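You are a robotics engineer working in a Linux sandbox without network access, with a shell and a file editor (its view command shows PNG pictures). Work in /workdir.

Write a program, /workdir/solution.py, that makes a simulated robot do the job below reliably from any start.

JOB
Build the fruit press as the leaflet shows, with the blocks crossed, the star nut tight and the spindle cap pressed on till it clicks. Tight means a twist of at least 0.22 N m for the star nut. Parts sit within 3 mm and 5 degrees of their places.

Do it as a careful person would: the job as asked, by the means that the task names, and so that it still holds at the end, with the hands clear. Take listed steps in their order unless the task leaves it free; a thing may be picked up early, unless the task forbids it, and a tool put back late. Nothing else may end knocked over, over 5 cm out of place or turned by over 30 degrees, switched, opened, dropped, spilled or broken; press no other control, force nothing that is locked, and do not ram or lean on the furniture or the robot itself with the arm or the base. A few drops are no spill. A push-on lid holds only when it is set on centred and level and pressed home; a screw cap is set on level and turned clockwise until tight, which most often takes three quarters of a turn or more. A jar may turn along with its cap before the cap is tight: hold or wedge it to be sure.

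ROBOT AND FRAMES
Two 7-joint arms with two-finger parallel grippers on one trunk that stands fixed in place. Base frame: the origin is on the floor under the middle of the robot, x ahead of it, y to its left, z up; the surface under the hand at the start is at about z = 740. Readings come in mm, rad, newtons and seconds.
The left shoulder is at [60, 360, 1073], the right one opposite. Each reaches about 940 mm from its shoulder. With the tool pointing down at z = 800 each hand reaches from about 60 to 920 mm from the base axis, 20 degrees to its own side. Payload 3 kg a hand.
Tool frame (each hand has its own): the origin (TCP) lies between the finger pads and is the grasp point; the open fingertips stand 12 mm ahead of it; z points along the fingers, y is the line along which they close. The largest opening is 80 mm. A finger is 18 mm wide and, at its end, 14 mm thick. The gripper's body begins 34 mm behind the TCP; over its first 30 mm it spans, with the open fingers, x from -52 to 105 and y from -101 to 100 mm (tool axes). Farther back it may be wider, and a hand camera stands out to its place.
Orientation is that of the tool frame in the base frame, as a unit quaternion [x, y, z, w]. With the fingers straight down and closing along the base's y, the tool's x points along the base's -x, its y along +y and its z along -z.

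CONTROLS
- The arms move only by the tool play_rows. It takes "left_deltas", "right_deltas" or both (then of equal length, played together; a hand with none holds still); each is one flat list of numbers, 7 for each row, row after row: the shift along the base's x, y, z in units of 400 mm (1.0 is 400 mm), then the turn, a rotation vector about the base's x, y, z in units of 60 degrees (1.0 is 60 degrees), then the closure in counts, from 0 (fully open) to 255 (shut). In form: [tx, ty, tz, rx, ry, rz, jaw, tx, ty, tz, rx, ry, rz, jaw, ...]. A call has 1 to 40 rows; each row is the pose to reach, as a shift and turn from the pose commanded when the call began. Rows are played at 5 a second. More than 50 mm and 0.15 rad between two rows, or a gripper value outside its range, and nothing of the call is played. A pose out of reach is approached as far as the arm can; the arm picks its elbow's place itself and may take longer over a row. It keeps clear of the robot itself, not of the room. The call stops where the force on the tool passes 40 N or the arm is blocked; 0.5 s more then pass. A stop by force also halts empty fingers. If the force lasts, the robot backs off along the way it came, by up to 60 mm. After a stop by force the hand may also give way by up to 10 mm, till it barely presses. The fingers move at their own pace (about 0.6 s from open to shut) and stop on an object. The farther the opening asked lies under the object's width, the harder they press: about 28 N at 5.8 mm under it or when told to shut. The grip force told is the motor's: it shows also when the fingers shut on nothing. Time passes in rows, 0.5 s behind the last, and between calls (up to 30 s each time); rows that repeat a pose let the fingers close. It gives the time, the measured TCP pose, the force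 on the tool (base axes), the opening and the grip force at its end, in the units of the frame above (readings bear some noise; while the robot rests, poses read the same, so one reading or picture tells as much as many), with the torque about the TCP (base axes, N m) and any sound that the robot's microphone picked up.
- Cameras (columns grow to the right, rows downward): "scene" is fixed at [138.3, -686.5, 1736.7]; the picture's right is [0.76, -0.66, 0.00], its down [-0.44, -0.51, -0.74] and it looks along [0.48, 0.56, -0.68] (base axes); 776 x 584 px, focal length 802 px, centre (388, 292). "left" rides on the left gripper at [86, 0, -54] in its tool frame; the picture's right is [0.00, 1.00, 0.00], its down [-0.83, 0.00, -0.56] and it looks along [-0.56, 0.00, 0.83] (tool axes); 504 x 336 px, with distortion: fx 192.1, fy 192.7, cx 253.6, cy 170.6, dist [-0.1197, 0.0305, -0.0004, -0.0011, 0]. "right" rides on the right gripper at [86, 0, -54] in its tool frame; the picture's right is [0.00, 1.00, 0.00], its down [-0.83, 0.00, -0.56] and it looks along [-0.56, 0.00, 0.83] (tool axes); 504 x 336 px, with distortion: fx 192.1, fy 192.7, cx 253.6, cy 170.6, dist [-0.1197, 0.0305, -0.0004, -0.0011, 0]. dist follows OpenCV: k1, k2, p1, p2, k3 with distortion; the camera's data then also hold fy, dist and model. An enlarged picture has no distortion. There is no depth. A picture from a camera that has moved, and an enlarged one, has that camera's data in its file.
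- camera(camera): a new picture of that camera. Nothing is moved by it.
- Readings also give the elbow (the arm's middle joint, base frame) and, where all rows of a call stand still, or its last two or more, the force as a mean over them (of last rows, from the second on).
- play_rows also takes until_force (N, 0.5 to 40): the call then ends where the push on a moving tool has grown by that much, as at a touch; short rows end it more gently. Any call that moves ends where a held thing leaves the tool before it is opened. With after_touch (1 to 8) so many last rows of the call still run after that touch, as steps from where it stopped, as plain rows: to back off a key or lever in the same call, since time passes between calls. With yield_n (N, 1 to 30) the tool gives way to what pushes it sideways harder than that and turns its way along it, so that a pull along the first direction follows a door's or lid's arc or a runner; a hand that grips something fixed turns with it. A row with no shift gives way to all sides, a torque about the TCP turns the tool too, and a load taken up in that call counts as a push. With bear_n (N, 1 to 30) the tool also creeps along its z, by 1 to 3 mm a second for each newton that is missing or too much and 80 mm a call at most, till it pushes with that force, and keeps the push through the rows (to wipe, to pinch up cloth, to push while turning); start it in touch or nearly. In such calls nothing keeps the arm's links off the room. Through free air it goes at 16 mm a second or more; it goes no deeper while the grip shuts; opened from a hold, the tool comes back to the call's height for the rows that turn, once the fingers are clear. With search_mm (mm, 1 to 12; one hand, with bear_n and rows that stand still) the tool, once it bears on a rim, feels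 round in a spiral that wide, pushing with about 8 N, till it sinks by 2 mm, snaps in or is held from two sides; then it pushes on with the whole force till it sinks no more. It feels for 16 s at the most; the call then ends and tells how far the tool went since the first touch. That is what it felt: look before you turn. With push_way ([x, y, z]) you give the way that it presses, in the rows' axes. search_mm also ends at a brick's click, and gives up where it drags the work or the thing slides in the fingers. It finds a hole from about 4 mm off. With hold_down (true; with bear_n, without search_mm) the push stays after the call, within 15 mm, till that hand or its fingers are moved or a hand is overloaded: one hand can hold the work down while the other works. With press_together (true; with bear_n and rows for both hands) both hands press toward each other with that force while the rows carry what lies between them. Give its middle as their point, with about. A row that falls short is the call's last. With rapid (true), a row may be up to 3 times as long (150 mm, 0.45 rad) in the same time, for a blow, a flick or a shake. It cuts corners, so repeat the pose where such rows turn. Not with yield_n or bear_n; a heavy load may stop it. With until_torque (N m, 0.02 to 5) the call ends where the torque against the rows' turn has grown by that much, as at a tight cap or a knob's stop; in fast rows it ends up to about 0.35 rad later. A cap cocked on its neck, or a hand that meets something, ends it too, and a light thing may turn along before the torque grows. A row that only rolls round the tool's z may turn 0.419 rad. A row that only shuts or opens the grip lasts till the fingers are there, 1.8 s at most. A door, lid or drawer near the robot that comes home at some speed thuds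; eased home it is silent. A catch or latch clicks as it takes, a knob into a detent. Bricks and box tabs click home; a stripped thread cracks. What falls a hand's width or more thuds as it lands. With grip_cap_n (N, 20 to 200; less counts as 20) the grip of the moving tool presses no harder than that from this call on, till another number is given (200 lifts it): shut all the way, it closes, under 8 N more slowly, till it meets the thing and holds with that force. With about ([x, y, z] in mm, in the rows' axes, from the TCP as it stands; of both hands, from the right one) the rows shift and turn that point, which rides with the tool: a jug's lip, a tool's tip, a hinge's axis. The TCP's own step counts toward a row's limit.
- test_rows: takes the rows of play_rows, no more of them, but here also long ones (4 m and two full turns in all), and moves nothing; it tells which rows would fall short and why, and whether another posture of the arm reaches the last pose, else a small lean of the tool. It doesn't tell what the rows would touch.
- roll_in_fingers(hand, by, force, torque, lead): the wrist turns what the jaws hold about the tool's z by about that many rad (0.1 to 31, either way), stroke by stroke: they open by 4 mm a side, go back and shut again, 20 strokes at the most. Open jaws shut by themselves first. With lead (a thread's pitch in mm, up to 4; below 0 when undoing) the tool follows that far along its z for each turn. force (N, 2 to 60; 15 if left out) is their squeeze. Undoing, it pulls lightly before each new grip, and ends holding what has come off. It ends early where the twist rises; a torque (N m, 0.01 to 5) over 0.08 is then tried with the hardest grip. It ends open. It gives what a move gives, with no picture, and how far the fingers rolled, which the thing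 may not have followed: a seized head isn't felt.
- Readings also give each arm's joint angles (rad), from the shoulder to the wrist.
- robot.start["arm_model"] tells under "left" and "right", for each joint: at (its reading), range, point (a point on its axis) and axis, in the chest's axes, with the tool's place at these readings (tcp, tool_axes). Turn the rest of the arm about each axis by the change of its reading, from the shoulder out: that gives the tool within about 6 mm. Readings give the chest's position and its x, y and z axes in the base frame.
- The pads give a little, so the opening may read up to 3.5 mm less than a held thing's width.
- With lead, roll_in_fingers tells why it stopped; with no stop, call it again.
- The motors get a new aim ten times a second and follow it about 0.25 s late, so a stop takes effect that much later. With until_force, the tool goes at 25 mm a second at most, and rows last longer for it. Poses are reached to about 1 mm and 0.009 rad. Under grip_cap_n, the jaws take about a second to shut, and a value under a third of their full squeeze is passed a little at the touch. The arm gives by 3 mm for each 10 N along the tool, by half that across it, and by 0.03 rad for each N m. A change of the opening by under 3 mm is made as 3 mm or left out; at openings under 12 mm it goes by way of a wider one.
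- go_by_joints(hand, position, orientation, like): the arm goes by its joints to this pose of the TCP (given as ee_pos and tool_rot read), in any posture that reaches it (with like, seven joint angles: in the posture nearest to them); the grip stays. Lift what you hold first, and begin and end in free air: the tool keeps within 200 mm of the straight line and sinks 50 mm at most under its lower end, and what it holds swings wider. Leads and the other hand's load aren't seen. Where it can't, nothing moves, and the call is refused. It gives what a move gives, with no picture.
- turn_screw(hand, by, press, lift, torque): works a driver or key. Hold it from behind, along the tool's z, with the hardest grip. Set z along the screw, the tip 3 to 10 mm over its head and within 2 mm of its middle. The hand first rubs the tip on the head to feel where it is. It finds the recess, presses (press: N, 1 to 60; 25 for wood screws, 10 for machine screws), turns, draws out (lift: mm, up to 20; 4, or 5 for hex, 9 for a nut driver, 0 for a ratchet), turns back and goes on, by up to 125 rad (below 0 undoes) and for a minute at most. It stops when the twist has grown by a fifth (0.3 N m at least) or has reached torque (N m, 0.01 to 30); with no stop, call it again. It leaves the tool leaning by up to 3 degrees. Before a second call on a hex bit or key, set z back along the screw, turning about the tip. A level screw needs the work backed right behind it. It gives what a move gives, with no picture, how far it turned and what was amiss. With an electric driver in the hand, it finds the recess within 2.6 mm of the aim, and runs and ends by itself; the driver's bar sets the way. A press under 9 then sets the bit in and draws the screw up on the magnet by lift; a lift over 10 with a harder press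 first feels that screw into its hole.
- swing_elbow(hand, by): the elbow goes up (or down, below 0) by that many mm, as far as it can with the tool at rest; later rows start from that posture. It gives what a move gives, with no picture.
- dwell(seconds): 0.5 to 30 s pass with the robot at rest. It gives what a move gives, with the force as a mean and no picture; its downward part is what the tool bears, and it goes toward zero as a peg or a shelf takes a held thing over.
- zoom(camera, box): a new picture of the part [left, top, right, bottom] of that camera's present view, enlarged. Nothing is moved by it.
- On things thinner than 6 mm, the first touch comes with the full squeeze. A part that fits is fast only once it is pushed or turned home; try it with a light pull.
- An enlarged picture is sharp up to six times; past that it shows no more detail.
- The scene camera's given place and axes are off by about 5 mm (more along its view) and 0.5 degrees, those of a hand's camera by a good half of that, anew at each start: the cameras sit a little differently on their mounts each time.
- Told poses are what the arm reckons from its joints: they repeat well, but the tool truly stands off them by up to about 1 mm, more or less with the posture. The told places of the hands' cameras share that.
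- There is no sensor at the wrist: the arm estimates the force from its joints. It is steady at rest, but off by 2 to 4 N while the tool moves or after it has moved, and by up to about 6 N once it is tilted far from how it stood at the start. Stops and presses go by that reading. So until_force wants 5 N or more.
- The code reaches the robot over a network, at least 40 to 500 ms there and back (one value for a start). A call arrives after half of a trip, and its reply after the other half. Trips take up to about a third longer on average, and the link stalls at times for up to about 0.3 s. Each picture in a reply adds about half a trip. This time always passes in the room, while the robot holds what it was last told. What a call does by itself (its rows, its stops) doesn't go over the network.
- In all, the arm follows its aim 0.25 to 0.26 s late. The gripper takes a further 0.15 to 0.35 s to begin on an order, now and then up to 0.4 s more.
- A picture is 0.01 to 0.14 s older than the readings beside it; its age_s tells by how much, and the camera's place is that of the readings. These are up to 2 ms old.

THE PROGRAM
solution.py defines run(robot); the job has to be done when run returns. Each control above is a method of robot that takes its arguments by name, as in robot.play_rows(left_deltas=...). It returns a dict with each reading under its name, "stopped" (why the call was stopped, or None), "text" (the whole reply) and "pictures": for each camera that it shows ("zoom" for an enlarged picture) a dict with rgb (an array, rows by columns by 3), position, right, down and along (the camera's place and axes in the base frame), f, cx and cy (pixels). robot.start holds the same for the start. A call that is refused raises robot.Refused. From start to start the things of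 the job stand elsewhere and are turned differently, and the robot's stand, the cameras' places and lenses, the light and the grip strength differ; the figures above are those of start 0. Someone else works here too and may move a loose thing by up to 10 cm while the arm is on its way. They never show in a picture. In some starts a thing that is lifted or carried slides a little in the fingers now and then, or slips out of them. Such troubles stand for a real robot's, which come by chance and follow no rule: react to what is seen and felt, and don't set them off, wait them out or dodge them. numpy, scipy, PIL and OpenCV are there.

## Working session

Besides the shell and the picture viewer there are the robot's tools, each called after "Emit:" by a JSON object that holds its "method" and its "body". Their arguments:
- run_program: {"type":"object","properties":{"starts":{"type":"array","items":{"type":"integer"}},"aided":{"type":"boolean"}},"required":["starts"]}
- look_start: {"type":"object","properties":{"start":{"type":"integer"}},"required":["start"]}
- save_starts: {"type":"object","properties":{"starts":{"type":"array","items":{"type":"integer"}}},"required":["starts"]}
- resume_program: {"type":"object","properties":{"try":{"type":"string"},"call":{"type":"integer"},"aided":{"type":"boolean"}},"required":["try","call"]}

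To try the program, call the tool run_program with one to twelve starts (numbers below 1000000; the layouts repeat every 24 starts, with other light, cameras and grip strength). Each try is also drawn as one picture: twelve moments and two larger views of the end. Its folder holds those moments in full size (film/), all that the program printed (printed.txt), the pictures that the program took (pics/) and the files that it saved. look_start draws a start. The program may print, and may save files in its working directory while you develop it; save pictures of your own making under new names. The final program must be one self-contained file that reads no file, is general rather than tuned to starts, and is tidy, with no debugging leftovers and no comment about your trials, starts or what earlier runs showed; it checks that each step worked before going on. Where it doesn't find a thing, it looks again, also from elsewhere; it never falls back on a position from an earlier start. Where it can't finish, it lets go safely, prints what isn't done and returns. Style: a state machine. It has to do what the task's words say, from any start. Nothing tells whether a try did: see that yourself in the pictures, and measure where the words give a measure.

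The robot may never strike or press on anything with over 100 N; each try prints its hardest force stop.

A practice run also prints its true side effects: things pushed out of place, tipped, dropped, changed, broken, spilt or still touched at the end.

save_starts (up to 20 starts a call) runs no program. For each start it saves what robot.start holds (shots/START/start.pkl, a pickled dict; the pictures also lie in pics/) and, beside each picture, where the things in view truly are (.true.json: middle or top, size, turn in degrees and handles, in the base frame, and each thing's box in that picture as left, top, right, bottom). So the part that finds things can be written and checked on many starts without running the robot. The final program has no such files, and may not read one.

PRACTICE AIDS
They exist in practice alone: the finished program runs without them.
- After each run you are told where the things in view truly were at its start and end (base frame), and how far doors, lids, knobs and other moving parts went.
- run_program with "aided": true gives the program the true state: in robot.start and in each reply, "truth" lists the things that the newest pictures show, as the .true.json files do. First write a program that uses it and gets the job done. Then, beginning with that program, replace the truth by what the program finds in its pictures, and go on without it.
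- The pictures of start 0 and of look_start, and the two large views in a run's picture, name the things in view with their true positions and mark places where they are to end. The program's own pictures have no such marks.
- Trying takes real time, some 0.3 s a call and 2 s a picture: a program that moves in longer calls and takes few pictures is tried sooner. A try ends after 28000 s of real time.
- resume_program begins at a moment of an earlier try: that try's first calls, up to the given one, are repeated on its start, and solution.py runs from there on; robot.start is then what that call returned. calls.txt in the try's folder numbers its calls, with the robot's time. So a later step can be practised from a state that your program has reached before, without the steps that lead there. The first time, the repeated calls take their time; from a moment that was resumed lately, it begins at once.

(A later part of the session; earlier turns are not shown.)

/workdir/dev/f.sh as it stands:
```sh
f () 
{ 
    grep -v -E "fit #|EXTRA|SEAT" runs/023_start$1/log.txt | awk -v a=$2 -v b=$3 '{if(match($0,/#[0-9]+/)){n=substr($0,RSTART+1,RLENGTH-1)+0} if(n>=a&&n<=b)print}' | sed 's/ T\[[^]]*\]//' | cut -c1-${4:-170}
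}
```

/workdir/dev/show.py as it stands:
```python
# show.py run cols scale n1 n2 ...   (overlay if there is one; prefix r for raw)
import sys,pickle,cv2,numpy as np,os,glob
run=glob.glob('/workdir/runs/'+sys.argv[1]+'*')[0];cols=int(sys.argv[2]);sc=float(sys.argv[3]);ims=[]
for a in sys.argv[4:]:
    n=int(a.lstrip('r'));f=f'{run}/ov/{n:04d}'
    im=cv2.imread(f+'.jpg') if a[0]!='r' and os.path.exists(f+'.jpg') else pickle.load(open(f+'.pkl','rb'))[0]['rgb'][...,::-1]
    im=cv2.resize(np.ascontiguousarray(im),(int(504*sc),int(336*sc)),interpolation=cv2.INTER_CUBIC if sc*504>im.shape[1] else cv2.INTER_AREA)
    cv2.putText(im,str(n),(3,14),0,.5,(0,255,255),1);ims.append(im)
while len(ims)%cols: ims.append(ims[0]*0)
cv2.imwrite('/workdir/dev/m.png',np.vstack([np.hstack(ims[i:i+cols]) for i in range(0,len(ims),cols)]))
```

```bash
cd /workdir; . dev/f.sh; f 24 290 335 190; echo; grep -n -E "doesn't go in|off its seat|met something" runs/023*/log.txt | cut -c1-150
```

```text
  #290 t594 l rows 8  -> [602.3, 40.8, 981.5] F[-1.1, -1.1, -2.1] w16.4 g0 E[ 237  334 1346]  
== CHOOSE #291 t594 cpu128
== PICK #291 t594 cpu128 stave left grip 0 (815.7 484.2 750.0|-0.0 -0.0 0.2) -> (-45.8 33.3 59.5|0.0 0.0 54.0) cost 1.0
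  #292 t599 l rows 14  -> [811.6, 484.6, 952.6] F[-0.6, -2.5, -1.5] w16.4 g0 E[ 289  467 1279]  
  #293 t600 l rows 3  -> [812.4, 483.2, 887.0] F[-1.1, -1.6, -1.8] w16.4 g0 E[ 315  468 1246]  
  #295 t602 l rows 3  -> [816.6, 490.2, 850.4] F[0.3, -2.7, -1.0] w16.4 g0 E[ 329  473 1221]  
  #297 t604 l rows 7 {'until_force': 8} -> [817.0, 490.1, 827.0] F[0.0, -2.9, -0.7] w16.4 g0 E[ 336  473 1205]  
  #299 t606 l rows 3  -> [817.1, 490.2, 827.1] F[0.1, -3.2, -0.3] w7.4 g33 E[ 336  473 1205]  
  #300 t608 l rows 5  -> [817.2, 490.8, 853.7] F[0.2, -2.1, -2.7] w7.4 g33 E[ 328  471 1223]  
== INSERT #300 t608 cpu128
  #301 t612 l rows 15  -> [656.2, 140.2, 971.6] F[-1.5, -1.7, -0.9] w7.4 g33 E[ 235  375 1349]  
  #302 t613 l rows 2  -> [656.8, 141.8, 952.2] F[-1.5, -2.0, -1.2] w7.4 g33 E[ 245  369 1342]  
  #304 t615 l rows 5  -> [655.1, 140.3, 933.7] F[-1.1, -1.4, -0.6] w7.4 g33 E[ 255  363 1335]  
  #306 t618 l rows 9 {'until_force': 9} -> [654.6, 140.4, 926.1] F[0.2, -1.8, -0.7] w7.4 g33 E[ 258  356 1332]  
  #307 t621 l rows 14 {'until_force': 9} -> [654.8, 140.5, 885.4] F[0.3, -1.1, -1.0] w7.4 g33 E[ 280  338 1313] row 12 (left hand): the force on the tool changed by as muc 
!! insert: the stave doesn't go in
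== RECOVER #307 t621 cpu129
  #308 t624 l rows 10  -> [655.0, 140.3, 1009.9] F[-0.9, -2.3, -3.0] w7.4 g33 E[ 214  388 1360]  
== CHOOSE #308 t624 cpu129
== INSERT #308 t624 cpu129
  #309 t625 l rows 2  -> [655.3, 140.2, 973.0] F[-1.9, -2.3, -1.6] w7.4 g33 E[ 235  379 1348]  
  #310 t626 l rows 2  -> [654.7, 141.1, 953.0] F[0.6, -1.5, -0.9] w7.4 g34 E[ 245  371 1342]  
  #312 t629 l rows 5  -> [655.0, 139.9, 934.4] F[-1.1, -2.2, -0.4] w7.4 g33 E[ 255  362 1335]  
  #314 t632 l rows 10 {'until_force': 9} -> [654.9, 140.6, 926.1] F[-0.9, -2.4, -1.6] w7.4 g33 E[ 260  358 1331]  
  #315 t635 l rows 14 {'until_force': 9} -> [655.2, 140.8, 885.8] F[-2.2, -4.3, -1.3] w7.4 g33 E[ 281  337 1312] row 12 (left hand): the force on the tool changed by as muc 
!! insert: the stave doesn't go in
== RECOVER #315 t635 cpu130
  #316 t638 l rows 10  -> [655.3, 140.2, 1010.0] F[-0.8, -2.1, -1.9] w7.4 g33 E[ 217  396 1357]  
== CHOOSE #316 t638 cpu130
== INSERT #316 t638 cpu130
  #317 t639 l rows 2  -> [654.6, 141.1, 973.7] F[-0.8, -2.2, -0.7] w7.4 g33 E[ 236  386 1347]  
  #318 t640 l rows 2  -> [655.8, 140.4, 953.3] F[-0.8, -2.9, -0.9] w7.4 g33 E[ 248  377 1340]  
  #320 t642 l rows 5  -> [654.7, 140.3, 933.7] F[-0.6, -2.6, -1.7] w7.4 g33 E[ 257  366 1333]  
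  #322 t646 l rows 10 {'until_force': 9} -> [655.2, 140.3, 926.0] F[-0.4, -2.2, -2.0] w7.4 g33 E[ 261  358 1331]  
  #323 t649 l rows 14 {'until_force': 9} -> [654.7, 140.1, 877.4] F[-2.0, -2.7, 4.9] w7.4 g33 E[ 285  330 1308]  
   LETGO stave (0.1 -0.2 0.7|0.1 -0.1 -0.2) roll -2.82 -3.47 stretch 448
  #324 t651 l rows 3  -> [654.7, 140.2, 877.5] F[-1.1, -3.5, -1.2] w16.4 g0 E[ 285  330 1308]  
== VERIFY #324 t651 cpu131
  #325 t653 l rows 8  -> [661.9, 135.6, 981.6] F[-1.0, -0.2, -1.9] w16.4 g0 E[ 257  384 1332]  
== CHOOSE #326 t653 cpu132
== PICK #326 t653 cpu132 stave left grip 0 (740.7 484.0 750.0|-0.0 -0.0 0.2) -> (-17.5 53.9 59.5|-0.0 0.0 -162.0) cost 1.4
  #327 t657 l rows 11  -> [737.0, 484.4, 907.8] F[-0.3, -1.7, -1.3] w16.4 g0 E[ 270  468 1298]  
  #328 t658 l rows 2  -> [737.8, 483.4, 887.2] F[-1.2, -1.8, -0.5] w16.4 g0 E[ 283  464 1288]  
  #330 t660 l rows 3  -> [742.3, 490.0, 850.7] F[-1.0, -4.1, -0.9] w16.4 g0 E[ 301  470 1264]  
  #332 t662 l rows 7 {'until_force': 8} -> [741.3, 489.6, 826.7] F[-0.7, -3.4, -1.0] w16.4 g0 E[ 316  460 1249]  
  #334 t664 l rows 3  -> [741.3, 489.8, 826.8] F[-0.5, -3.3, -1.0] w7.5 g33 E[ 316  461 1249]  
  #335 t666 l rows 5  -> [741.5, 490.1, 853.3] F[-1.1, -3.3, -2.8] w7.5 g33 E[ 302  466 1265]  
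== INSERT #335 t666 cpu132

runs/023_start24/log.txt:597:!! insert: the stave doesn't go in
runs/023_start24/log.txt:616:!! insert: the stave doesn't go in
runs/023_start26/log.txt:212:!! insert: the half plate doesn't go in
runs/023_start26/log.txt:231:!! insert: the half plate doesn't go in
runs/023_start26/log.txt:250:!! insert: the half plate doesn't go in
runs/023_start27/log.txt:1158:!! insert: the spindle cap doesn't go in
runs/023_start27/log.txt:1179:!! insert: the spindle cap doesn't go in
runs/023_start27/log.txt:1202:!! insert: the spindle cap doesn't go in
runs/023_start27/log.txt:1270:!! insert: the spindle cap doesn't go in
runs/023_start27/log.txt:1293:!! insert: the spindle cap doesn't go in
runs/023_start27/log.txt:1314:!! insert: the spindle cap doesn't go in
runs/023_start27/log.txt:1376:!! insert: the spindle cap doesn't go in
runs/023_start27/log.txt:1403:!! insert: the spindle cap doesn't go in
runs/023_start27/log.txt:1426:!! insert: the spindle cap doesn't go in
runs/023_start27/log.txt:1492:!! insert: the spindle cap doesn't go in
runs/023_start27/log.txt:1515:!! insert: the spindle cap doesn't go in
runs/023_start29/log.txt:120:!! pick: the fingers met something over the drain plate
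runs/023_start29/log.txt:137:!! pick: the fingers met something over the drain plate
runs/023_start29/log.txt:154:!! pick: the fingers met something over the drain plate
runs/023_start29/log.txt:171:!! pick: the fingers met something over the drain plate
runs/023_start29/log.txt:188:!! pick: the fingers met something over the drain plate
runs/023_start29/log.txt:205:!! pick: the fingers met something over the drain plate
runs/023_start29/log.txt:222:!! pick: the fingers met something over the drain plate
runs/023_start29/log.txt:239:!! pick: the fingers met something over the drain plate
runs/023_start29/log.txt:256:!! pick: the fingers met something over the drain plate
runs/023_start29/log.txt:525:!! insert: the half plate doesn't go in
runs/023_start29/log.txt:955:!! insert: the stave doesn't go in
runs/023_start29/log.txt:992:!! insert: the stave doesn't go in
runs/023_start29/log.txt:1024:!! insert: the stave doesn't go in
runs/023_start30/log.txt:633:!! the stave is 14 mm and 6 degrees off its seat
runs/023_start30/log.txt:666:!! insert: the stave doesn't go in
runs/023_start30/log.txt:692:!! insert: the stave doesn't go in
runs/023_start30/log.txt:711:!! insert: the stave doesn't go in
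runs/023_start30/log.txt:854:!! insert: the stave doesn't go in
runs/023_start30/log.txt:873:!! insert: the stave doesn't go in
runs/023_start30/log.txt:893:!! insert: the stave doesn't go in
runs/023_start32/log.txt:276:!! insert: the half plate doesn't go in
runs/023_start35/log.txt:515:!! pick: the fingers met something over the stave
```

```bash
cd /workdir; g(){ awk -v a=$2 -v b=$3 '{if(match($0,/#[0-9]+/)){n=substr($0,RSTART+1,RLENGTH-1)+0} if(n>=a&&n<=b)print}' runs/023_start$1/log.txt | sed 's/ E\[[^]]*\]//; s/the force on the tool changed by as muc/touch/' | cut -c1-${4:-150}; }; declare -f g >> dev/f.sh; g 24 296 326 | grep -E "fit|until|SEAT"; python dev/show.py 023_start24 3 1 298 303 305 r303 r305 r311
```

```text
    fit #296 stave 0.99/106 (820.1 490.3 750.0|-0.0 -0.0 -0.0)
  #297 t604 l rows 7 {'until_force': 8} -> [817.0, 490.1, 827.0] F[0.0, -2.9, -0.7] T[0.71, -0.08, 0.04] w16.4 g0  
    fit #298 stave 0.98/104 (819.8 490.3 750.0|-0.0 -0.0 -0.0)
    fit #303 frame 0.96/201 (627.4 91.1 739.8|-0.0 -0.0 -85.8)
    fit #303 frame 0.96/203 (627.4 91.1 739.8|-0.0 -0.0 -85.8)
    fit #303 frame 0.96/197 (627.4 91.1 739.8|-0.0 -0.0 -85.8)
    fit #303 frame 0.96/205 (627.4 91.1 739.8|-0.0 -0.0 -85.7)
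    fit #303 stave 0.96/77 (659.3 140.3 875.6|-0.1 0.1 -31.5) d [ 0.8 -0.4  0.6] [-0.1 -0.3  0.1]
    fit #303 stave 0.89/83 (661.1 139.0 876.1|-0.6 -1.4 -31.5) d [ 2.6 -1.7  1.1] [-0.2 -1.9  0.2]
    fit #303 stave 0.77/94 (661.5 139.0 880.2|-0.0 -0.1 -31.6) d [ 3.  -1.7  5.2] [ 0.  -0.5 -0. ]
    fit #303 stave 0.84/77 (663.7 137.9 875.2|-1.1 -4.2 -31.6) d [ 5.1 -2.8  0.2] [ 0.  -4.6  0. ]
    fit #305 frame 0.96/207 (627.6 91.0 740.2|-0.0 -0.0 -85.7)
  #306 t618 l rows 9 {'until_force': 9} -> [654.6, 140.4, 926.1] F[0.2, -1.8, -0.7] T[0.45, -0.07, -0.22] w7.4 g33  
  #307 t621 l rows 14 {'until_force': 9} -> [654.8, 140.5, 885.4] F[0.3, -1.1, -1.0] T[0.34, -0.13, -0.13] w7.4 g33 row 12 (left hand): touch 
    fit #311 frame 0.96/207 (627.5 90.9 739.9|-0.0 -0.0 -85.7)
    fit #311 frame 0.96/211 (627.5 90.9 739.9|-0.0 -0.0 -85.8)
    fit #311 frame 0.96/214 (627.5 90.9 739.9|-0.0 -0.0 -85.7)
    fit #311 frame 0.93/229 (627.5 90.9 739.9|-0.0 -0.0 -85.6)
    fit #311 stave 0.90/77 (657.9 139.5 876.3|-0.0 -0.1 -31.8) d [ 0.6 -0.5  0.6] [-0.2 -0.2  0.1]
    fit #311 stave 0.87/69 (660.3 137.8 875.0|-1.0 -3.0 -31.7) d [ 3.  -2.2 -0.7] [-0.4 -3.2  0.2]
    fit #311 stave 0.81/86 (660.4 137.3 879.2|-0.8 -1.5 -32.0) d [ 3.1 -2.6  3.5] [-0.6 -1.7 -0.1]
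    fit #311 stave 0.87/78 (660.3 137.7 876.2|-1.0 -2.5 -31.6) d [ 2.9 -2.3  0.5] [-0.5 -2.7  0.2]
    fit #313 frame 0.96/193 (627.4 91.1 740.0|-0.0 -0.0 -85.7)
  #314 t632 l rows 10 {'until_force': 9} -> [654.9, 140.6, 926.1] F[-0.9, -2.4, -1.6] T[0.35, 0.0, -0.01] w7.4 g33  
  #315 t635 l rows 14 {'until_force': 9} -> [655.2, 140.8, 885.8] F[-2.2, -4.3, -1.3] T[0.69, -0.33, 0.21] w7.4 g33 row 12 (left hand): touch 
    fit #319 frame 0.95/208 (627.3 91.1 740.2|-0.0 -0.0 -85.7)
    fit #319 frame 0.94/213 (627.3 91.1 740.2|-0.0 -0.0 -85.7)
    fit #319 frame 0.95/205 (627.3 91.1 740.2|-0.0 -0.0 -85.8)
    fit #319 frame 0.94/227 (627.3 91.1 740.2|-0.0 -0.0 -85.6)
    fit #319 stave 0.95/77 (658.2 138.8 876.6|-0.4 -0.0 -31.7) d [ 0.4 -0.4  0.3] [-0.3 -0.2  0. ]
    fit #319 stave 0.96/67 (660.0 137.8 874.1|-0.9 -2.7 -31.9) d [ 2.2 -1.4 -2.1] [-0.  -2.9 -0.1]
    fit #319 stave 0.93/81 (660.1 137.6 876.3|-0.9 -1.9 -31.7) d [ 2.3 -1.6  0.1] [-0.3 -2.1  0.1]
    fit #319 stave 0.88/74 (659.5 138.1 869.6|-0.6 -1.5 -31.8) d [ 1.6 -1.1 -6.7] [-0.1 -1.6  0. ]
    fit #321 frame 0.95/199 (627.1 90.8 740.2|-0.0 -0.0 -85.7)
  #322 t646 l rows 10 {'until_force': 9} -> [655.2, 140.3, 926.0] F[-0.4, -2.2, -2.0] T[0.27, -0.19, 0.05] w7.4 g33  
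  #323 t649 l rows 14 {'until_force': 9} -> [654.7, 140.1, 877.4] F[-2.0, -2.7, 4.9] T[0.56, -0.23, 0.05] w7.4 g33  
    fit #326 frame 0.94/278 (627.8 90.7 739.4|-0.0 -0.0 -85.8)
    fit #326 stave 0.98/87 (657.6 138.8 799.0|0.2 -0.0 -31.5)
   SEAT stave True (-45.8 33.3 59.5|0.0 0.0 54.3) (0.0 -0.0 0.0|0.0 -0.0 0.3)
```

View /workdir/dev/m.png

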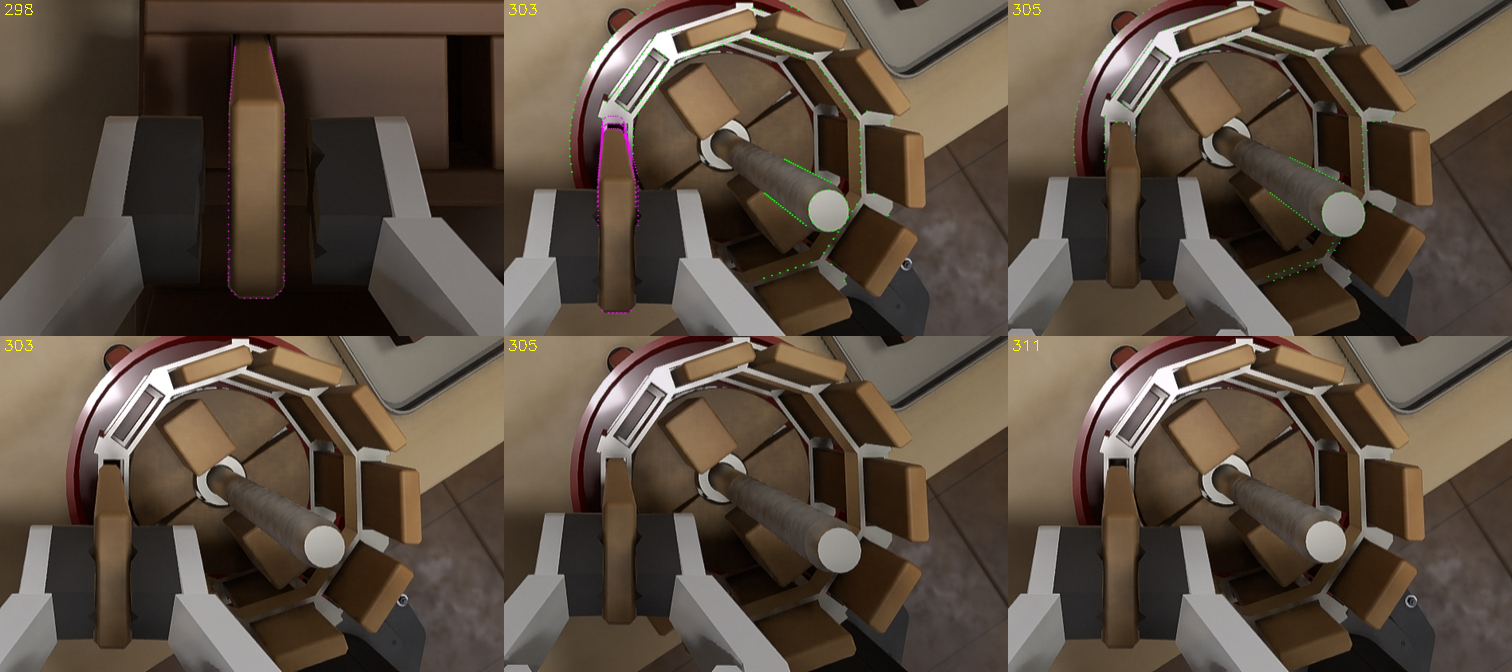

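```bash
cd /workdir; . dev/f.sh; g 30 316 380 | grep -v -E "fit #[0-9]+ frame|== (CHOOSE|RECOVER)" | sed 's/ T\[[^]]*\]//' | cut -c1-140
```

```text
  #316 t628 l rows 5  -> [745.4, 487.1, 909.9] F[2.2, -2.1, 0.1] w16.7 g0  
  #317 t630 l rows 2  -> [744.9, 488.8, 887.2] F[2.0, -0.9, -0.3] w16.7 g0  
    fit #318 stave 0.95/108 (743.7 489.8 750.0|0.0 -0.0 -0.1)
    fit #318 stave 0.95/108 (743.7 489.8 750.0|0.0 -0.0 -0.1)
    fit #318 stave 0.95/108 (743.7 489.8 750.0|0.0 -0.0 -0.1)
    fit #318 stave 0.95/108 (743.7 489.8 750.0|0.0 -0.0 -0.1)
  #319 t632 l rows 3  -> [740.9, 489.9, 850.6] F[1.6, 0.0, -0.7] w16.7 g0  
    fit #320 stave 0.95/110 (744.2 489.7 750.0|0.0 -0.0 -0.1)
  #321 t634 l rows 7 {'until_force': 8} -> [741.6, 489.9, 827.4] F[1.2, -0.9, -1.5] w16.7 g0  
    fit #322 stave 0.69/104 (744.2 489.2 750.0|-0.0 -0.0 2.3)
  #323 t635 l rows 2  -> [741.3, 489.6, 827.1] F[0.1, -1.6, -2.4] w16.7 g0  
  #324 t637 l rows 3  -> [741.3, 489.6, 827.1] F[0.1, -1.6, -2.2] w7.5 g33  
  #325 t639 l rows 5  -> [741.5, 489.4, 853.4] F[-1.1, -1.8, -3.0] w7.5 g33  
== INSERT #325 t639 cpu132
  #326 t643 l rows 18  -> [618.8, 105.5, 1017.5] F[0.9, -1.0, -0.1] w7.5 g33  
  #327 t644 l rows 3  -> [621.1, 105.6, 953.8] F[2.4, -0.2, -0.6] w7.5 g33  
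    fit #328 stave 0.78/80 (624.0 103.7 877.3|-0.2 -0.3 -27.1) d [-0.1 -0.4  0.2] [-0.3 -0.2 -0. ]
    fit #328 stave 0.73/97 (624.2 103.6 881.4|0.0 0.3 -27.1) d [ 0.2 -0.6  4.2] [-0.1  0.5 -0. ]
    fit #328 stave 0.65/89 (623.9 103.8 877.3|0.0 1.0 -27.2) d [-0.2 -0.4  0.2] [-0.3  1.1 -0.1]
    fit #328 stave 0.68/97 (624.6 103.5 885.1|-0.1 -0.1 -27.6) d [ 0.5 -0.7  7.9] [-0.2  0.  -0.6]
  #329 t647 l rows 5  -> [618.4, 106.5, 934.5] F[0.9, -1.0, 0.1] w7.5 g33  
  #331 t650 l rows 9 {'until_force': 9} -> [618.6, 106.9, 926.4] F[1.1, -1.9, -1.9] w7.5 g33  
  #332 t653 l rows 14 {'until_force': 9} -> [619.2, 106.5, 877.0] F[0.0, -0.6, 3.2] w7.5 g34  
   LETGO stave (0.5 0.1 -0.6|0.0 -0.1 0.1) roll -2.62 -3.22 stretch 427
  #333 t655 l rows 3  -> [619.2, 106.5, 877.0] F[0.8, -1.0, -0.9] w16.3 g0  
== VERIFY #333 t655 cpu133
  #334 t658 l rows 8  -> [627.0, 102.8, 983.9] F[0.9, -0.7, -1.6] w16.3 g0  
    fit #335 stave 0.53/64 (622.5 105.2 814.1|0.0 0.0 -32.8)
    fit #335 stave 0.46/68 (622.5 105.2 820.2|-0.0 0.0 -32.2)
   SEAT stave True (45.8 -33.3 73.3|-0.0 -0.0 48.3) (0.0 -0.0 13.8|-0.0 0.0 -5.7)
!! the stave is 14 mm and 6 degrees off its seat
== PICK #335 t658 cpu133 stave left grip 0 (622.5 105.2 814.1|-0.0 -0.0 -32.8) -> (45.8 -33.3 59.5|-0.0 -0.0 54.0) cost 0.9
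  #336 t660 l rows 6  -> [620.6, 107.7, 951.2] F[0.2, -0.5, -1.1] w16.3 g0  
    fit #337 stave 0.67/91 (624.6 102.9 814.1|-0.0 -0.0 -27.0)
    fit #337 stave 0.59/111 (619.8 105.4 814.1|-0.0 -0.0 -26.8)
    fit #337 stave 0.55/119 (625.1 95.7 814.1|-0.0 -0.0 -23.8)
    fit #337 stave 0.59/111 (619.8 105.4 814.1|-0.0 -0.0 -26.8)
  #338 t662 l rows 3  -> [621.8, 104.0, 914.1] F[1.5, -1.5, -0.3] w16.3 g0  
    fit #339 stave 0.49/91 (626.0 101.6 814.1|-0.0 -0.0 -25.4)
  #340 t663 l rows 2  -> [623.6, 103.8, 914.4] F[0.2, -0.4, -1.1] w16.3 g0  
  #341 t665 l rows 7 {'until_force': 8} -> [623.9, 103.1, 891.2] F[0.7, -0.5, -2.3] w16.3 g0  
    fit #342 stave 0.72/89 (627.2 102.5 814.1|-0.0 -0.0 -27.0)
  #343 t666 l rows 2  -> [624.4, 104.3, 891.1] F[0.6, -1.2, -1.9] w16.3 g0  
  #344 t668 l rows 3  -> [624.4, 104.3, 891.1] F[0.7, -1.0, -2.0] w6.8 g33  
  #345 t669 l rows 5  -> [624.7, 104.1, 917.1] F[1.2, -0.8, -2.8] w6.8 g33  
== INSERT #345 t669 cpu134
  #346 t671 l rows 5  -> [619.9, 107.2, 972.5] F[2.2, -2.2, -2.1] w6.8 g33  
  #347 t672 l rows 2  -> [619.6, 107.4, 953.4] F[2.3, -0.7, -1.9] w6.8 g33  
    fit #348 stave 0.62/79 (621.6 105.8 876.5|0.0 0.5 -27.0) d [-0.8 -0.  -0.2] [-0.1  0.4 -0. ]
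    fit #348 stave 0.68/63 (619.3 107.4 868.3|-0.1 -0.3 -27.3) d [-3.1  1.6 -8.5] [-0.  -0.4 -0.3]
    fit #348 stave 0.68/59 (619.5 107.3 870.9|-0.6 -2.5 -27.0) d [-2.9  1.6 -5.8] [-0.  -2.6 -0.1]
    fit #348 stave 0.73/66 (623.8 104.8 869.5|-1.1 -4.0 -27.1) d [ 1.4 -1.  -7.3] [-0.2 -4.2 -0.2]
  #349 t675 l rows 5  -> [620.9, 105.6, 943.9] F[4.4, -2.3, 16.1] w6.8 g33  
  #351 t676 l rows 3  -> [619.4, 106.9, 937.9] F[2.0, -1.7, 24.5] w7.1 g33  
  #352 t677 l rows 2  -> [619.2, 106.5, 937.6] F[4.1, -3.0, 29.1] w7.1 g33  
  #353 t678 l rows 2  -> [619.0, 107.2, 932.8] F[3.5, -3.7, 28.8] w7.1 g32  
  #354 t681 l rows 8 {'until_force': 9} -> [618.4, 107.3, 927.5] F[3.1, -4.3, 31.7] w7.5 g33  
  #355 t682 l rows 15 {'until_force': 9} -> [619.2, 107.1, 921.3] F[-0.3, -2.3, -1.7] w7.5 g33 row 3 (left hand): touchh 
!! insert: the stave doesn't go in
  #356 t684 l rows 7  -> [619.2, 106.5, 1009.9] F[2.9, -0.8, 0.0] w7.5 g33  
== INSERT #356 t684 cpu135
  #357 t685 l rows 2  -> [619.7, 107.8, 973.0] F[1.2, -1.7, -0.9] w7.5 g33  
  #358 t686 l rows 2  -> [618.9, 107.2, 953.2] F[1.1, -0.5, -1.4] w7.5 g33  
    fit #359 stave 0.47/81 (621.9 105.4 876.5|-0.0 -0.4 -27.2) d [ 0.2 -0.3  0. ] [ 0.1 -0.3 -0. ]
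    fit #359 stave 0.69/52 (624.5 104.1 878.5|-2.0 -8.6 -27.2) d [ 2.7 -1.5  2. ] [ 0.1 -8.7 -0.2]
    fit #359 stave 0.66/62 (624.1 104.4 874.6|-1.6 -6.9 -27.2) d [ 2.3 -1.3 -1.9] [ 0.1 -7.  -0.1]
    fit #359 stave 0.62/63 (624.0 104.4 873.8|-1.3 -5.7 -27.2) d [ 2.2 -1.2 -2.7] [ 0.1 -5.7 -0.1]
!! SLID? 359 stave (2.7 -0.1 -1.9|0.1 -7.0 -0.1)
  #360 t689 l rows 4  -> [606.2, 119.2, 988.2] F[1.7, -1.5, -2.9] w7.5 g33  
    fit #361 stave 0.30/81 (608.9 117.5 911.2|-0.4 0.0 -27.2) d [-0.1 -0.4 -0.1] [-0.4  0.1 -0. ]
    fit #361 stave 0.77/78 (601.5 121.4 916.8|1.0 5.3 -27.4) d [-7.5  3.6  5.4] [-0.3  5.5 -0.3]
    fit #361 stave 0.75/84 (601.9 121.2 919.9|1.0 5.1 -27.3) d [-7.1  3.4  8.5] [-0.2  5.2 -0.2]
    fit #361 stave 0.70/71 (601.2 121.5 914.6|1.0 5.5 -27.4) d [-7.8  3.7  3.2] [-0.4  5.6 -0.2]
!! SLID? 361 stave (-7.9 -0.2 8.5|-0.2 5.2 -0.2)
  #362 t691 l rows 8  -> [619.3, 107.4, 934.7] F[1.2, -1.7, -0.7] w7.5 g33  
  #364 t694 l rows 10 {'until_force': 9} -> [619.2, 106.8, 925.8] F[1.0, -1.2, -1.1] w7.5 g33  
  #365 t696 l rows 14 {'until_force': 9} -> [619.2, 106.9, 918.8] F[1.7, -0.8, 0.1] w7.5 g33 row 5 (left hand): touchh 
!! insert: the stave doesn't go in
  #366 t698 l rows 8  -> [618.4, 107.0, 1009.4] F[2.4, -1.4, -2.9] w7.5 g33  
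== INSERT #366 t698 cpu136
  #367 t699 l rows 2  -> [619.1, 107.2, 972.3] F[0.0, -1.1, -2.0] w7.5 g32  
  #368 t700 l rows 2  -> [619.8, 107.3, 954.0] F[0.1, -1.1, -1.5] w7.5 g33  
    fit #369 stave 0.58/81 (621.1 105.4 877.3|0.0 0.4 -27.2) d [-0.9 -0.1 -0.1] [-0.2  0.1 -0. ]
    fit #369 stave 0.67/51 (624.8 103.6 881.3|-1.8 -8.6 -27.3) d [ 2.8 -1.9  3.8] [ 0.1 -9.  -0.1]
    fit #369 stave 0.67/52 (624.9 103.6 880.5|-2.1 -9.7 -27.3) d [ 2.9 -1.9  3. ] [  0.1 -10.1  -0.1]
    fit #369 stave 0.70/53 (624.5 103.8 877.5|-1.8 -8.3 -27.3) d [ 2.5 -1.7 -0. ] [ 0.1 -8.7 -0.1]
  #370 t703 l rows 5  -> [619.3, 107.1, 934.1] F[0.5, -0.7, -2.5] w7.5 g33  
  #372 t706 l rows 9 {'until_force': 9} -> [619.2, 107.1, 926.1] F[1.5, -1.5, -0.9] w7.5 g33  
  #373 t707 l rows 14 {'until_force': 9} -> [618.8, 106.5, 918.5] F[2.5, -2.0, -0.1] w7.5 g33 row 4 (left hand): touchh 
!! insert: the stave doesn't go in
  #374 t709 l rows 8  -> [618.4, 107.1, 1009.2] F[0.9, 0.5, -2.8] w7.5 g33  
== SET_DOWN #374 t709 cpu137
  #375 t710 l rows 2  -> [625.2, 104.0, 973.2] F[0.2, -1.5, -1.0] w7.5 g33  
  #376 t712 l rows 3  -> [624.7, 103.6, 917.3] F[1.1, 0.8, 6.6] w7.5 g33  
    fit #377 stave 0.32/56 (627.7 101.9 840.3|0.1 -0.2 -27.0) d [ 0.6  0.3 -0.2] [ 0.3 -0.1  0. ]
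    fit #377 stave 0.82/84 (618.0 106.7 847.1|1.8 7.0 -26.6) d [-9.2  5.   6.6] [0.3 7.2 0.4]
    fit #377 stave 0.81/80 (617.9 106.7 846.7|1.8 7.0 -26.5) d [-9.2  5.   6.2] [0.3 7.2 0.5]
    fit #377 stave 0.74/72 (617.3 107.0 842.0|1.7 7.1 -26.4) d [-9.9  5.3  1.5] [0.2 7.4 0.6]
!! SLID? 377 stave (-10.5 0.3 6.6|0.3 7.2 0.4)
  #378 t714 l rows 4  -> [612.5, 115.9, 947.3] F[1.7, -1.3, -1.5] w7.5 g32  
    fit #379 stave 0.30/23 (615.1 114.2 870.7|-0.1 0.2 -26.9) d [ 0.1  0.1 -0.2] [0. 0. 0.]
    fit #379 stave 0.44/48 (604.7 119.9 875.7|1.7 7.2 -27.0) d [-10.3   5.8   4.8] [ 0.2  7.2 -0.1]
    fit #379 stave 0.42/45 (604.7 119.8 873.5|1.7 7.0 -26.9) d [-10.3   5.7   2.6] [0.2 7.  0. ]
    fit #379 stave 0.54/41 (631.8 105.6 884.2|-3.5 -13.7 -26.8) d [16.8 -8.5 13.3] [ -0.  -14.1  -0. ]
!! SLID? 379 stave (18.8 -0.0 13.4|-0.0 -14.1 -0.0)
  #380 t716 l rows 6  -> [626.3, 99.9, 914.7] F[11.7, -9.9, 17.4] w7.5 g33  
```

```bash
cd /workdir; python dev/show.py 023_start30 3 1 r322 r328 r335 335 r337 r342
```

```text
(no output)
```

View /workdir/dev/m.png

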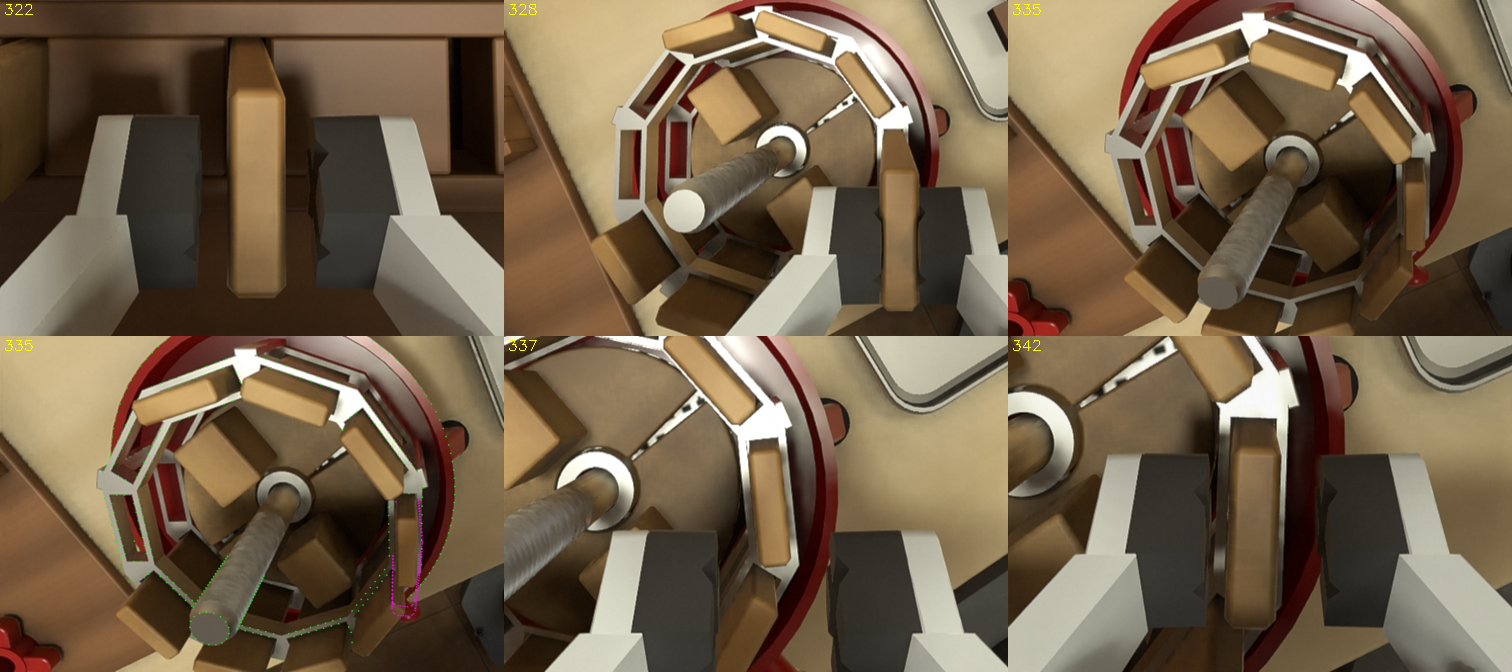

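```bash
cd /workdir; . dev/f.sh; h(){ g $1 $2 $3 | grep -v -E "fit #[0-9]+ frame|== (CHOOSE|RECOVER)" | sed 's/ T\[[^]]*\]//; s/{.until_force.: \([0-9]*\)}/U\1/' | cut -c1-${4:-135}; }; declare -f h >> dev/f.sh; h 26 94 135
```

```text
  #94 t216 r rows 3  -> [674.4, -405.0, 784.9] F[-0.5, 3.6, -0.1] w33.4 g0  
  #95 t218 r rows 5  -> [674.3, -405.2, 829.7] F[0.0, 2.9, 0.8] w33.4 g0  
    fit #96 half 0.78/133 (660.2 -380.3 743.5|-0.0 0.0 -150.1)
    fit #96 half 0.77/133 (660.2 -380.3 743.5|-0.0 0.0 -150.1)
    fit #96 half 0.77/133 (660.2 -380.3 743.4|-0.0 0.0 -150.0)
    fit #96 half 0.79/132 (660.2 -380.3 743.5|-0.0 0.0 -150.1)
== PICK #96 t218 cpu72 half plate right grip 0 (660.2 -380.3 743.5|-0.0 0.0 -150.1) -> (-0.0 -0.0 63.5|0.0 0.0 -0.0) cost 2.1
  #97 t224 r rows 23  -> [671.8, -400.6, 849.0] F[-0.9, -1.6, -0.9] w26.6 g0  
  #98 t225 r rows 3  -> [671.2, -399.5, 850.7] F[-1.0, -0.7, -0.2] w26.6 g0  
    fit #99 half 0.74/165 (661.2 -382.0 742.3|-0.0 0.0 -150.2)
    fit #99 half 0.74/165 (661.2 -382.0 742.3|-0.0 0.0 -150.2)
    fit #99 half 0.74/165 (661.2 -382.0 742.3|-0.0 0.0 -150.2)
    fit #99 half 0.74/165 (661.2 -382.0 742.3|-0.0 0.0 -150.2)
  #100 t233 r rows 4  -> [672.4, -401.2, 806.9] F[-1.6, -0.4, 0.6] w26.6 g0  
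    fit #101 half 0.70/155 (661.2 -381.7 743.2|-0.0 0.0 -150.5)
  #102 t236 r rows 6 U8 -> [671.8, -400.7, 790.7] F[-0.1, -1.0, 0.8] w26.6 g0  
    fit #103 half 0.60/144 (661.4 -381.9 743.3|-0.0 0.0 -150.3)
  #104 t237 r rows 3  -> [671.7, -400.6, 790.6] F[0.0, -1.0, 0.8] w21.3 g30  
  #105 t239 r rows 5  -> [672.0, -400.7, 816.4] F[-0.6, -0.3, -0.6] w21.3 g30  
== INSERT #105 t239 cpu79
  #106 t243 r rows 17  -> [648.2, -36.7, 987.0] F[-1.9, 0.5, -1.2] w21.3 g30  
  #107 t244 r rows 3  -> [648.8, -38.0, 923.1] F[0.0, 0.4, -0.1] w21.3 g30  
    fit #108 half 0.81/94 (626.8 -35.0 876.1|0.1 -0.8 -102.0) d [-0.3 -0.  -0. ] [ 0.4 -0.  -0. ]
    fit #108 half 0.78/92 (626.8 -35.0 876.1|0.3 -0.9 -102.0) d [-0.3 -0.1 -0. ] [ 0.6  0.  -0. ]
    fit #108 half 0.73/96 (626.4 -34.9 876.9|-2.0 2.0 -101.9) d [-0.7  0.   0.7] [-2.7  0.   0. ]
    fit #108 half 0.79/94 (626.8 -35.0 876.1|0.4 -1.1 -102.0) d [-0.3 -0.   0. ] [ 0.8 -0.  -0. ]
  #109 t247 r rows 5  -> [649.1, -37.4, 904.6] F[-0.9, -0.7, -0.3] w21.3 g30  
  #111 t249 r rows 9 U9 -> [649.9, -37.9, 896.5] F[-2.1, -1.0, -0.1] w21.3 g30  
  #112 t252 r rows 13 U9 -> [649.4, -37.6, 864.9] F[-0.9, 1.0, -0.7] w21.3 g30 row 11 (right hand): the force on
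!! insert: the half plate doesn't go in
  #113 t255 r rows 11  -> [648.5, -37.4, 1010.1] F[-0.9, -0.4, -1.0] w21.3 g30  
== INSERT #113 t255 cpu80
  #114 t256 r rows 2  -> [649.1, -38.0, 987.9] F[-0.6, 0.5, -0.5] w21.3 g30  
  #115 t257 r rows 3  -> [648.8, -37.3, 923.8] F[-2.3, -0.3, -1.0] w21.3 g30  
    fit #116 half 0.79/100 (625.8 -34.0 877.0|-0.6 0.6 -101.8) d [-1.2 -0.1  0.6] [-0.8 -0.1  0.1]
    fit #116 half 0.78/100 (625.7 -34.0 877.1|-0.8 0.7 -101.8) d [-1.3 -0.   0.7] [-1.  -0.2  0.1]
    fit #116 half 0.72/104 (625.1 -33.9 878.1|-3.2 3.8 -101.8) d [-1.9  0.1  1.7] [-4.3 -0.1  0. ]
    fit #116 half 0.69/100 (626.0 -34.1 876.8|0.6 -1.0 -101.8) d [-1.  -0.1  0.4] [ 1.  -0.2  0. ]
  #117 t260 r rows 5  -> [649.4, -37.5, 904.5] F[-0.2, -0.9, 0.7] w21.3 g30  
  #119 t262 r rows 10 U9 -> [649.2, -37.5, 896.6] F[-0.6, -0.3, -0.3] w21.3 g30  
  #120 t265 r rows 13 U9 -> [649.0, -37.6, 864.7] F[-0.5, 0.9, 1.6] w21.3 g30 row 11 (right hand): the force on 
!! insert: the half plate doesn't go in
  #121 t268 r rows 11  -> [648.8, -37.8, 1010.3] F[-0.6, -2.1, -1.6] w21.3 g30  
== INSERT #121 t268 cpu81
  #122 t269 r rows 2  -> [649.2, -38.0, 987.4] F[-1.7, 1.5, -1.1] w21.3 g30  
  #123 t270 r rows 3  -> [649.3, -37.5, 923.9] F[-1.1, -0.8, -1.1] w21.3 g30  
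    fit #124 half 0.77/98 (625.6 -34.0 877.5|-0.9 1.0 -101.8) d [-1.8 -0.1  1. ] [-1.3 -0.1  0.1]
    fit #124 half 0.73/100 (625.1 -33.9 878.2|-1.9 2.4 -101.8) d [-2.3  0.   1.6] [-2.8 -0.1  0.1]
    fit #124 half 0.77/98 (625.1 -34.0 878.1|-1.3 1.8 -101.8) d [-2.3 -0.   1.5] [-2.  -0.   0.1]
    fit #124 half 0.72/103 (624.2 -33.7 879.5|-4.2 4.9 -101.8) d [-3.2  0.3  2.9] [-5.7 -0.3  0. ]
  #125 t272 r rows 5  -> [649.1, -37.1, 904.6] F[-0.4, 2.2, -0.1] w21.3 g30  
  #127 t275 r rows 9 U9 -> [649.7, -37.4, 896.5] F[-1.1, -1.3, -0.9] w21.3 g30  
  #128 t278 r rows 13 U9 -> [649.0, -38.3, 864.7] F[-1.7, 0.0, -0.2] w21.3 g30 row 10 (right hand): the force on
!! insert: the half plate doesn't go in
  #129 t280 r rows 11  -> [648.4, -38.1, 1009.6] F[-2.1, 0.8, -0.5] w21.3 g30  
== SET_DOWN #129 t280 cpu82
  #130 t283 r rows 11  -> [672.4, -400.6, 988.7] F[-2.7, -0.2, 0.0] w21.3 g30  
  #131 t285 r rows 6  -> [671.9, -400.2, 811.8] F[0.6, -0.7, -1.9] w21.3 g30  
    fit #132 half 0.51/119 (660.0 -380.4 765.2|-0.6 1.4 -150.3) d [-0.9  1.2  0.7] [-0.9 -0.1  0.2]
    fit #132 half 0.64/121 (659.4 -379.8 766.5|-1.9 6.6 -150.2) d [-1.5  1.8  2. ] [-4.9 -0.1  0.1]
    fit #132 half 0.61/118 (659.6 -380.1 765.9|-1.1 3.9 -150.2) d [-1.3  1.5  1.4] [-2.8 -0.   0.3]
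    fit #132 half 0.51/119 (659.9 -380.4 765.2|-0.1 0.6 -150.2) d [-1.   1.1  0.7] [-0.3  0.1  0.3]
!! SLID? 132 half plate (0.4 -2.3 2.0|-4.9 -0.1 0.1)
  #133 t287 r rows 4  -> [659.7, -388.6, 847.3] F[-1.2, 0.7, -1.5] w21.3 g30  
    fit #134 half 0.64/119 (648.2 -368.3 801.0|-0.8 1.6 -150.3) d [-0.9  1.3  0.8] [-1.1 -0.3  0.1]
    fit #134 half 0.77/119 (647.7 -367.5 802.2|-2.3 5.4 -150.3) d [-1.5  2.1  2. ] [-4.1 -0.6  0.1]
    fit #134 half 0.77/118 (647.8 -367.7 801.9|-2.1 4.4 -150.4) d [-1.4  1.9  1.7] [-3.3 -0.6  0. ]
    fit #134 half 0.73/123 (647.7 -367.5 802.3|-2.6 6.4 -150.1) d [-1.5  2.1  2.2] [-4.8 -0.6  0.2]
!! SLID? 134 half plate (0.3 -2.5 2.0|-4.1 -0.6 0.1)
  #135 t289 r rows 6  -> [670.9, -400.3, 804.3] F[-1.5, 0.6, 0.0] w21.3 g30  
```

```bash
cd /workdir; . dev/f.sh; for s in 24 25 26 27 28 29 30 31 32 33 34 35; do echo "-- $s: $(grep 'SLID' runs/023_start$s/log.txt | sed 's/!! SLID? //; s/ plate//' | tr '\n' ';' | cut -c1-900)"; done; h 29 186 215 | grep -E "U9|!!"; h 32 100 150 | grep -E "U9|!!|LETGO"
```

```text
-- 24: 
-- 25: 
-- 26: 132 half (0.4 -2.3 2.0|-4.9 -0.1 0.1);134 half (0.3 -2.5 2.0|-4.1 -0.6 0.1);
-- 27: 158 stave (-0.1 0.2 2.6|0.1 0.3 0.0);239 stave (0.3 -0.0 2.2|-0.1 -0.1 -0.2);
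-- 28: 
-- 29: 199 half (0.2 0.8 -6.4|0.8 0.1 0.3);201 half (0.3 4.6 -3.8|8.3 0.1 -0.0);211 half (0.2 3.3 -7.3|4.0 0.1 0.6);213 half (0.2 4.6 -3.5|8.7 0.1 -0.4);269 stave (-0.0 0.2 2.8|0.3 0.1 -0.1);271 stave (-0.2 0.3 2.3|0.4 -0.0 -0.0);291 stave (1.5 0.0 1.8|0.1 -0.5 -0.5);354 stave (1.1 -0.4 -6.2|-0.2 1.6 -0.0);356 stave (-9.1 0.2 1.6|-0.1 2.8 -0.0);367 stave (3.1 -0.6 -1.3|-0.6 0.2 0.1);369 stave (-9.2 -0.1 0.7|-0.3 -0.5 0.0);379 stave (2.2 -1.0 -3.0|-0.8 0.2 0.2);389 stave (4.5 0.2 -8.0|0.1 -3.1 -0.3);
-- 30: 169 stave (1.4 0.3 3.3|0.5 -0.4 -0.5);259 stave (0.9 0.5 2.6|0.7 -0.8 -0.1);359 stave (2.7 -0.1 -1.9|0.1 -7.0 -0.1);361 stave (-7.9 -0.2 8.5|-0.2 5.2 -0.2);377 stave (-10.5 0.3 6.6|0.3 7.2 0.4);379 stave (18.8 -0.0 13.4|-0.0 -14.1 -0.0);460 stave (1.5 -0.6 5.8|-0.3 1.0 0.1);462 stave (2.6 -0.1 5.4|0.0 0.0 0.3);
-- 31: 
-- 32: 162 stave (0.0 0.5 2.8|0.5 0.1 0.1);
-- 33: 
-- 34: 
-- 35: 
!! SLID? 199 half plate (0.2 0.8 -6.4|0.8 0.1 0.3)
!! SLID? 201 half plate (0.3 4.6 -3.8|8.3 0.1 -0.0)
  #207 t418 r rows 12 U9 -> [664.2, -46.9, 905.3] F[-0.8, 1.3, 1.5] w21.1 g36 row 7 (right hand): touch 
!! insert: the half plate doesn't go in
!! SLID? 211 half plate (0.2 3.3 -7.3|4.0 0.1 0.6)
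!! SLID? 213 half plate (0.2 4.6 -3.5|8.7 0.1 -0.4)
  #100 t275 r rows 9 U9 -> [596.1, 60.6, 895.6] F[0.1, -0.8, -0.6] w21.1 g40  
  #101 t278 r rows 13 U9 -> [596.4, 62.1, 850.6] F[1.7, -1.9, 3.4] w21.1 g40  
   LETGO half plate (0.5 -0.6 0.2|-0.1 -0.1 -0.2) roll -1.91 -2.32 stretch 559
  #136 t344 r rows 9 U9 -> [643.2, 59.0, 896.6] F[1.7, 0.7, -0.1] w21.1 g40  
  #137 t347 r rows 13 U9 -> [642.4, 58.6, 864.8] F[1.7, -0.3, 0.2] w21.1 g40 row 11 (right hand): the force on th
!! insert: the half plate doesn't go in
  #144 t358 r rows 9 U9 -> [643.0, 58.7, 896.3] F[0.2, -0.2, -0.3] w21.1 g40  
  #145 t361 r rows 13 U9 -> [643.6, 58.4, 850.6] F[0.7, 0.7, 2.3] w21.1 g40  
   LETGO half plate (0.5 0.5 -0.9|-0.1 -0.3 0.0) roll 0.45 0.66 stretch 677
```

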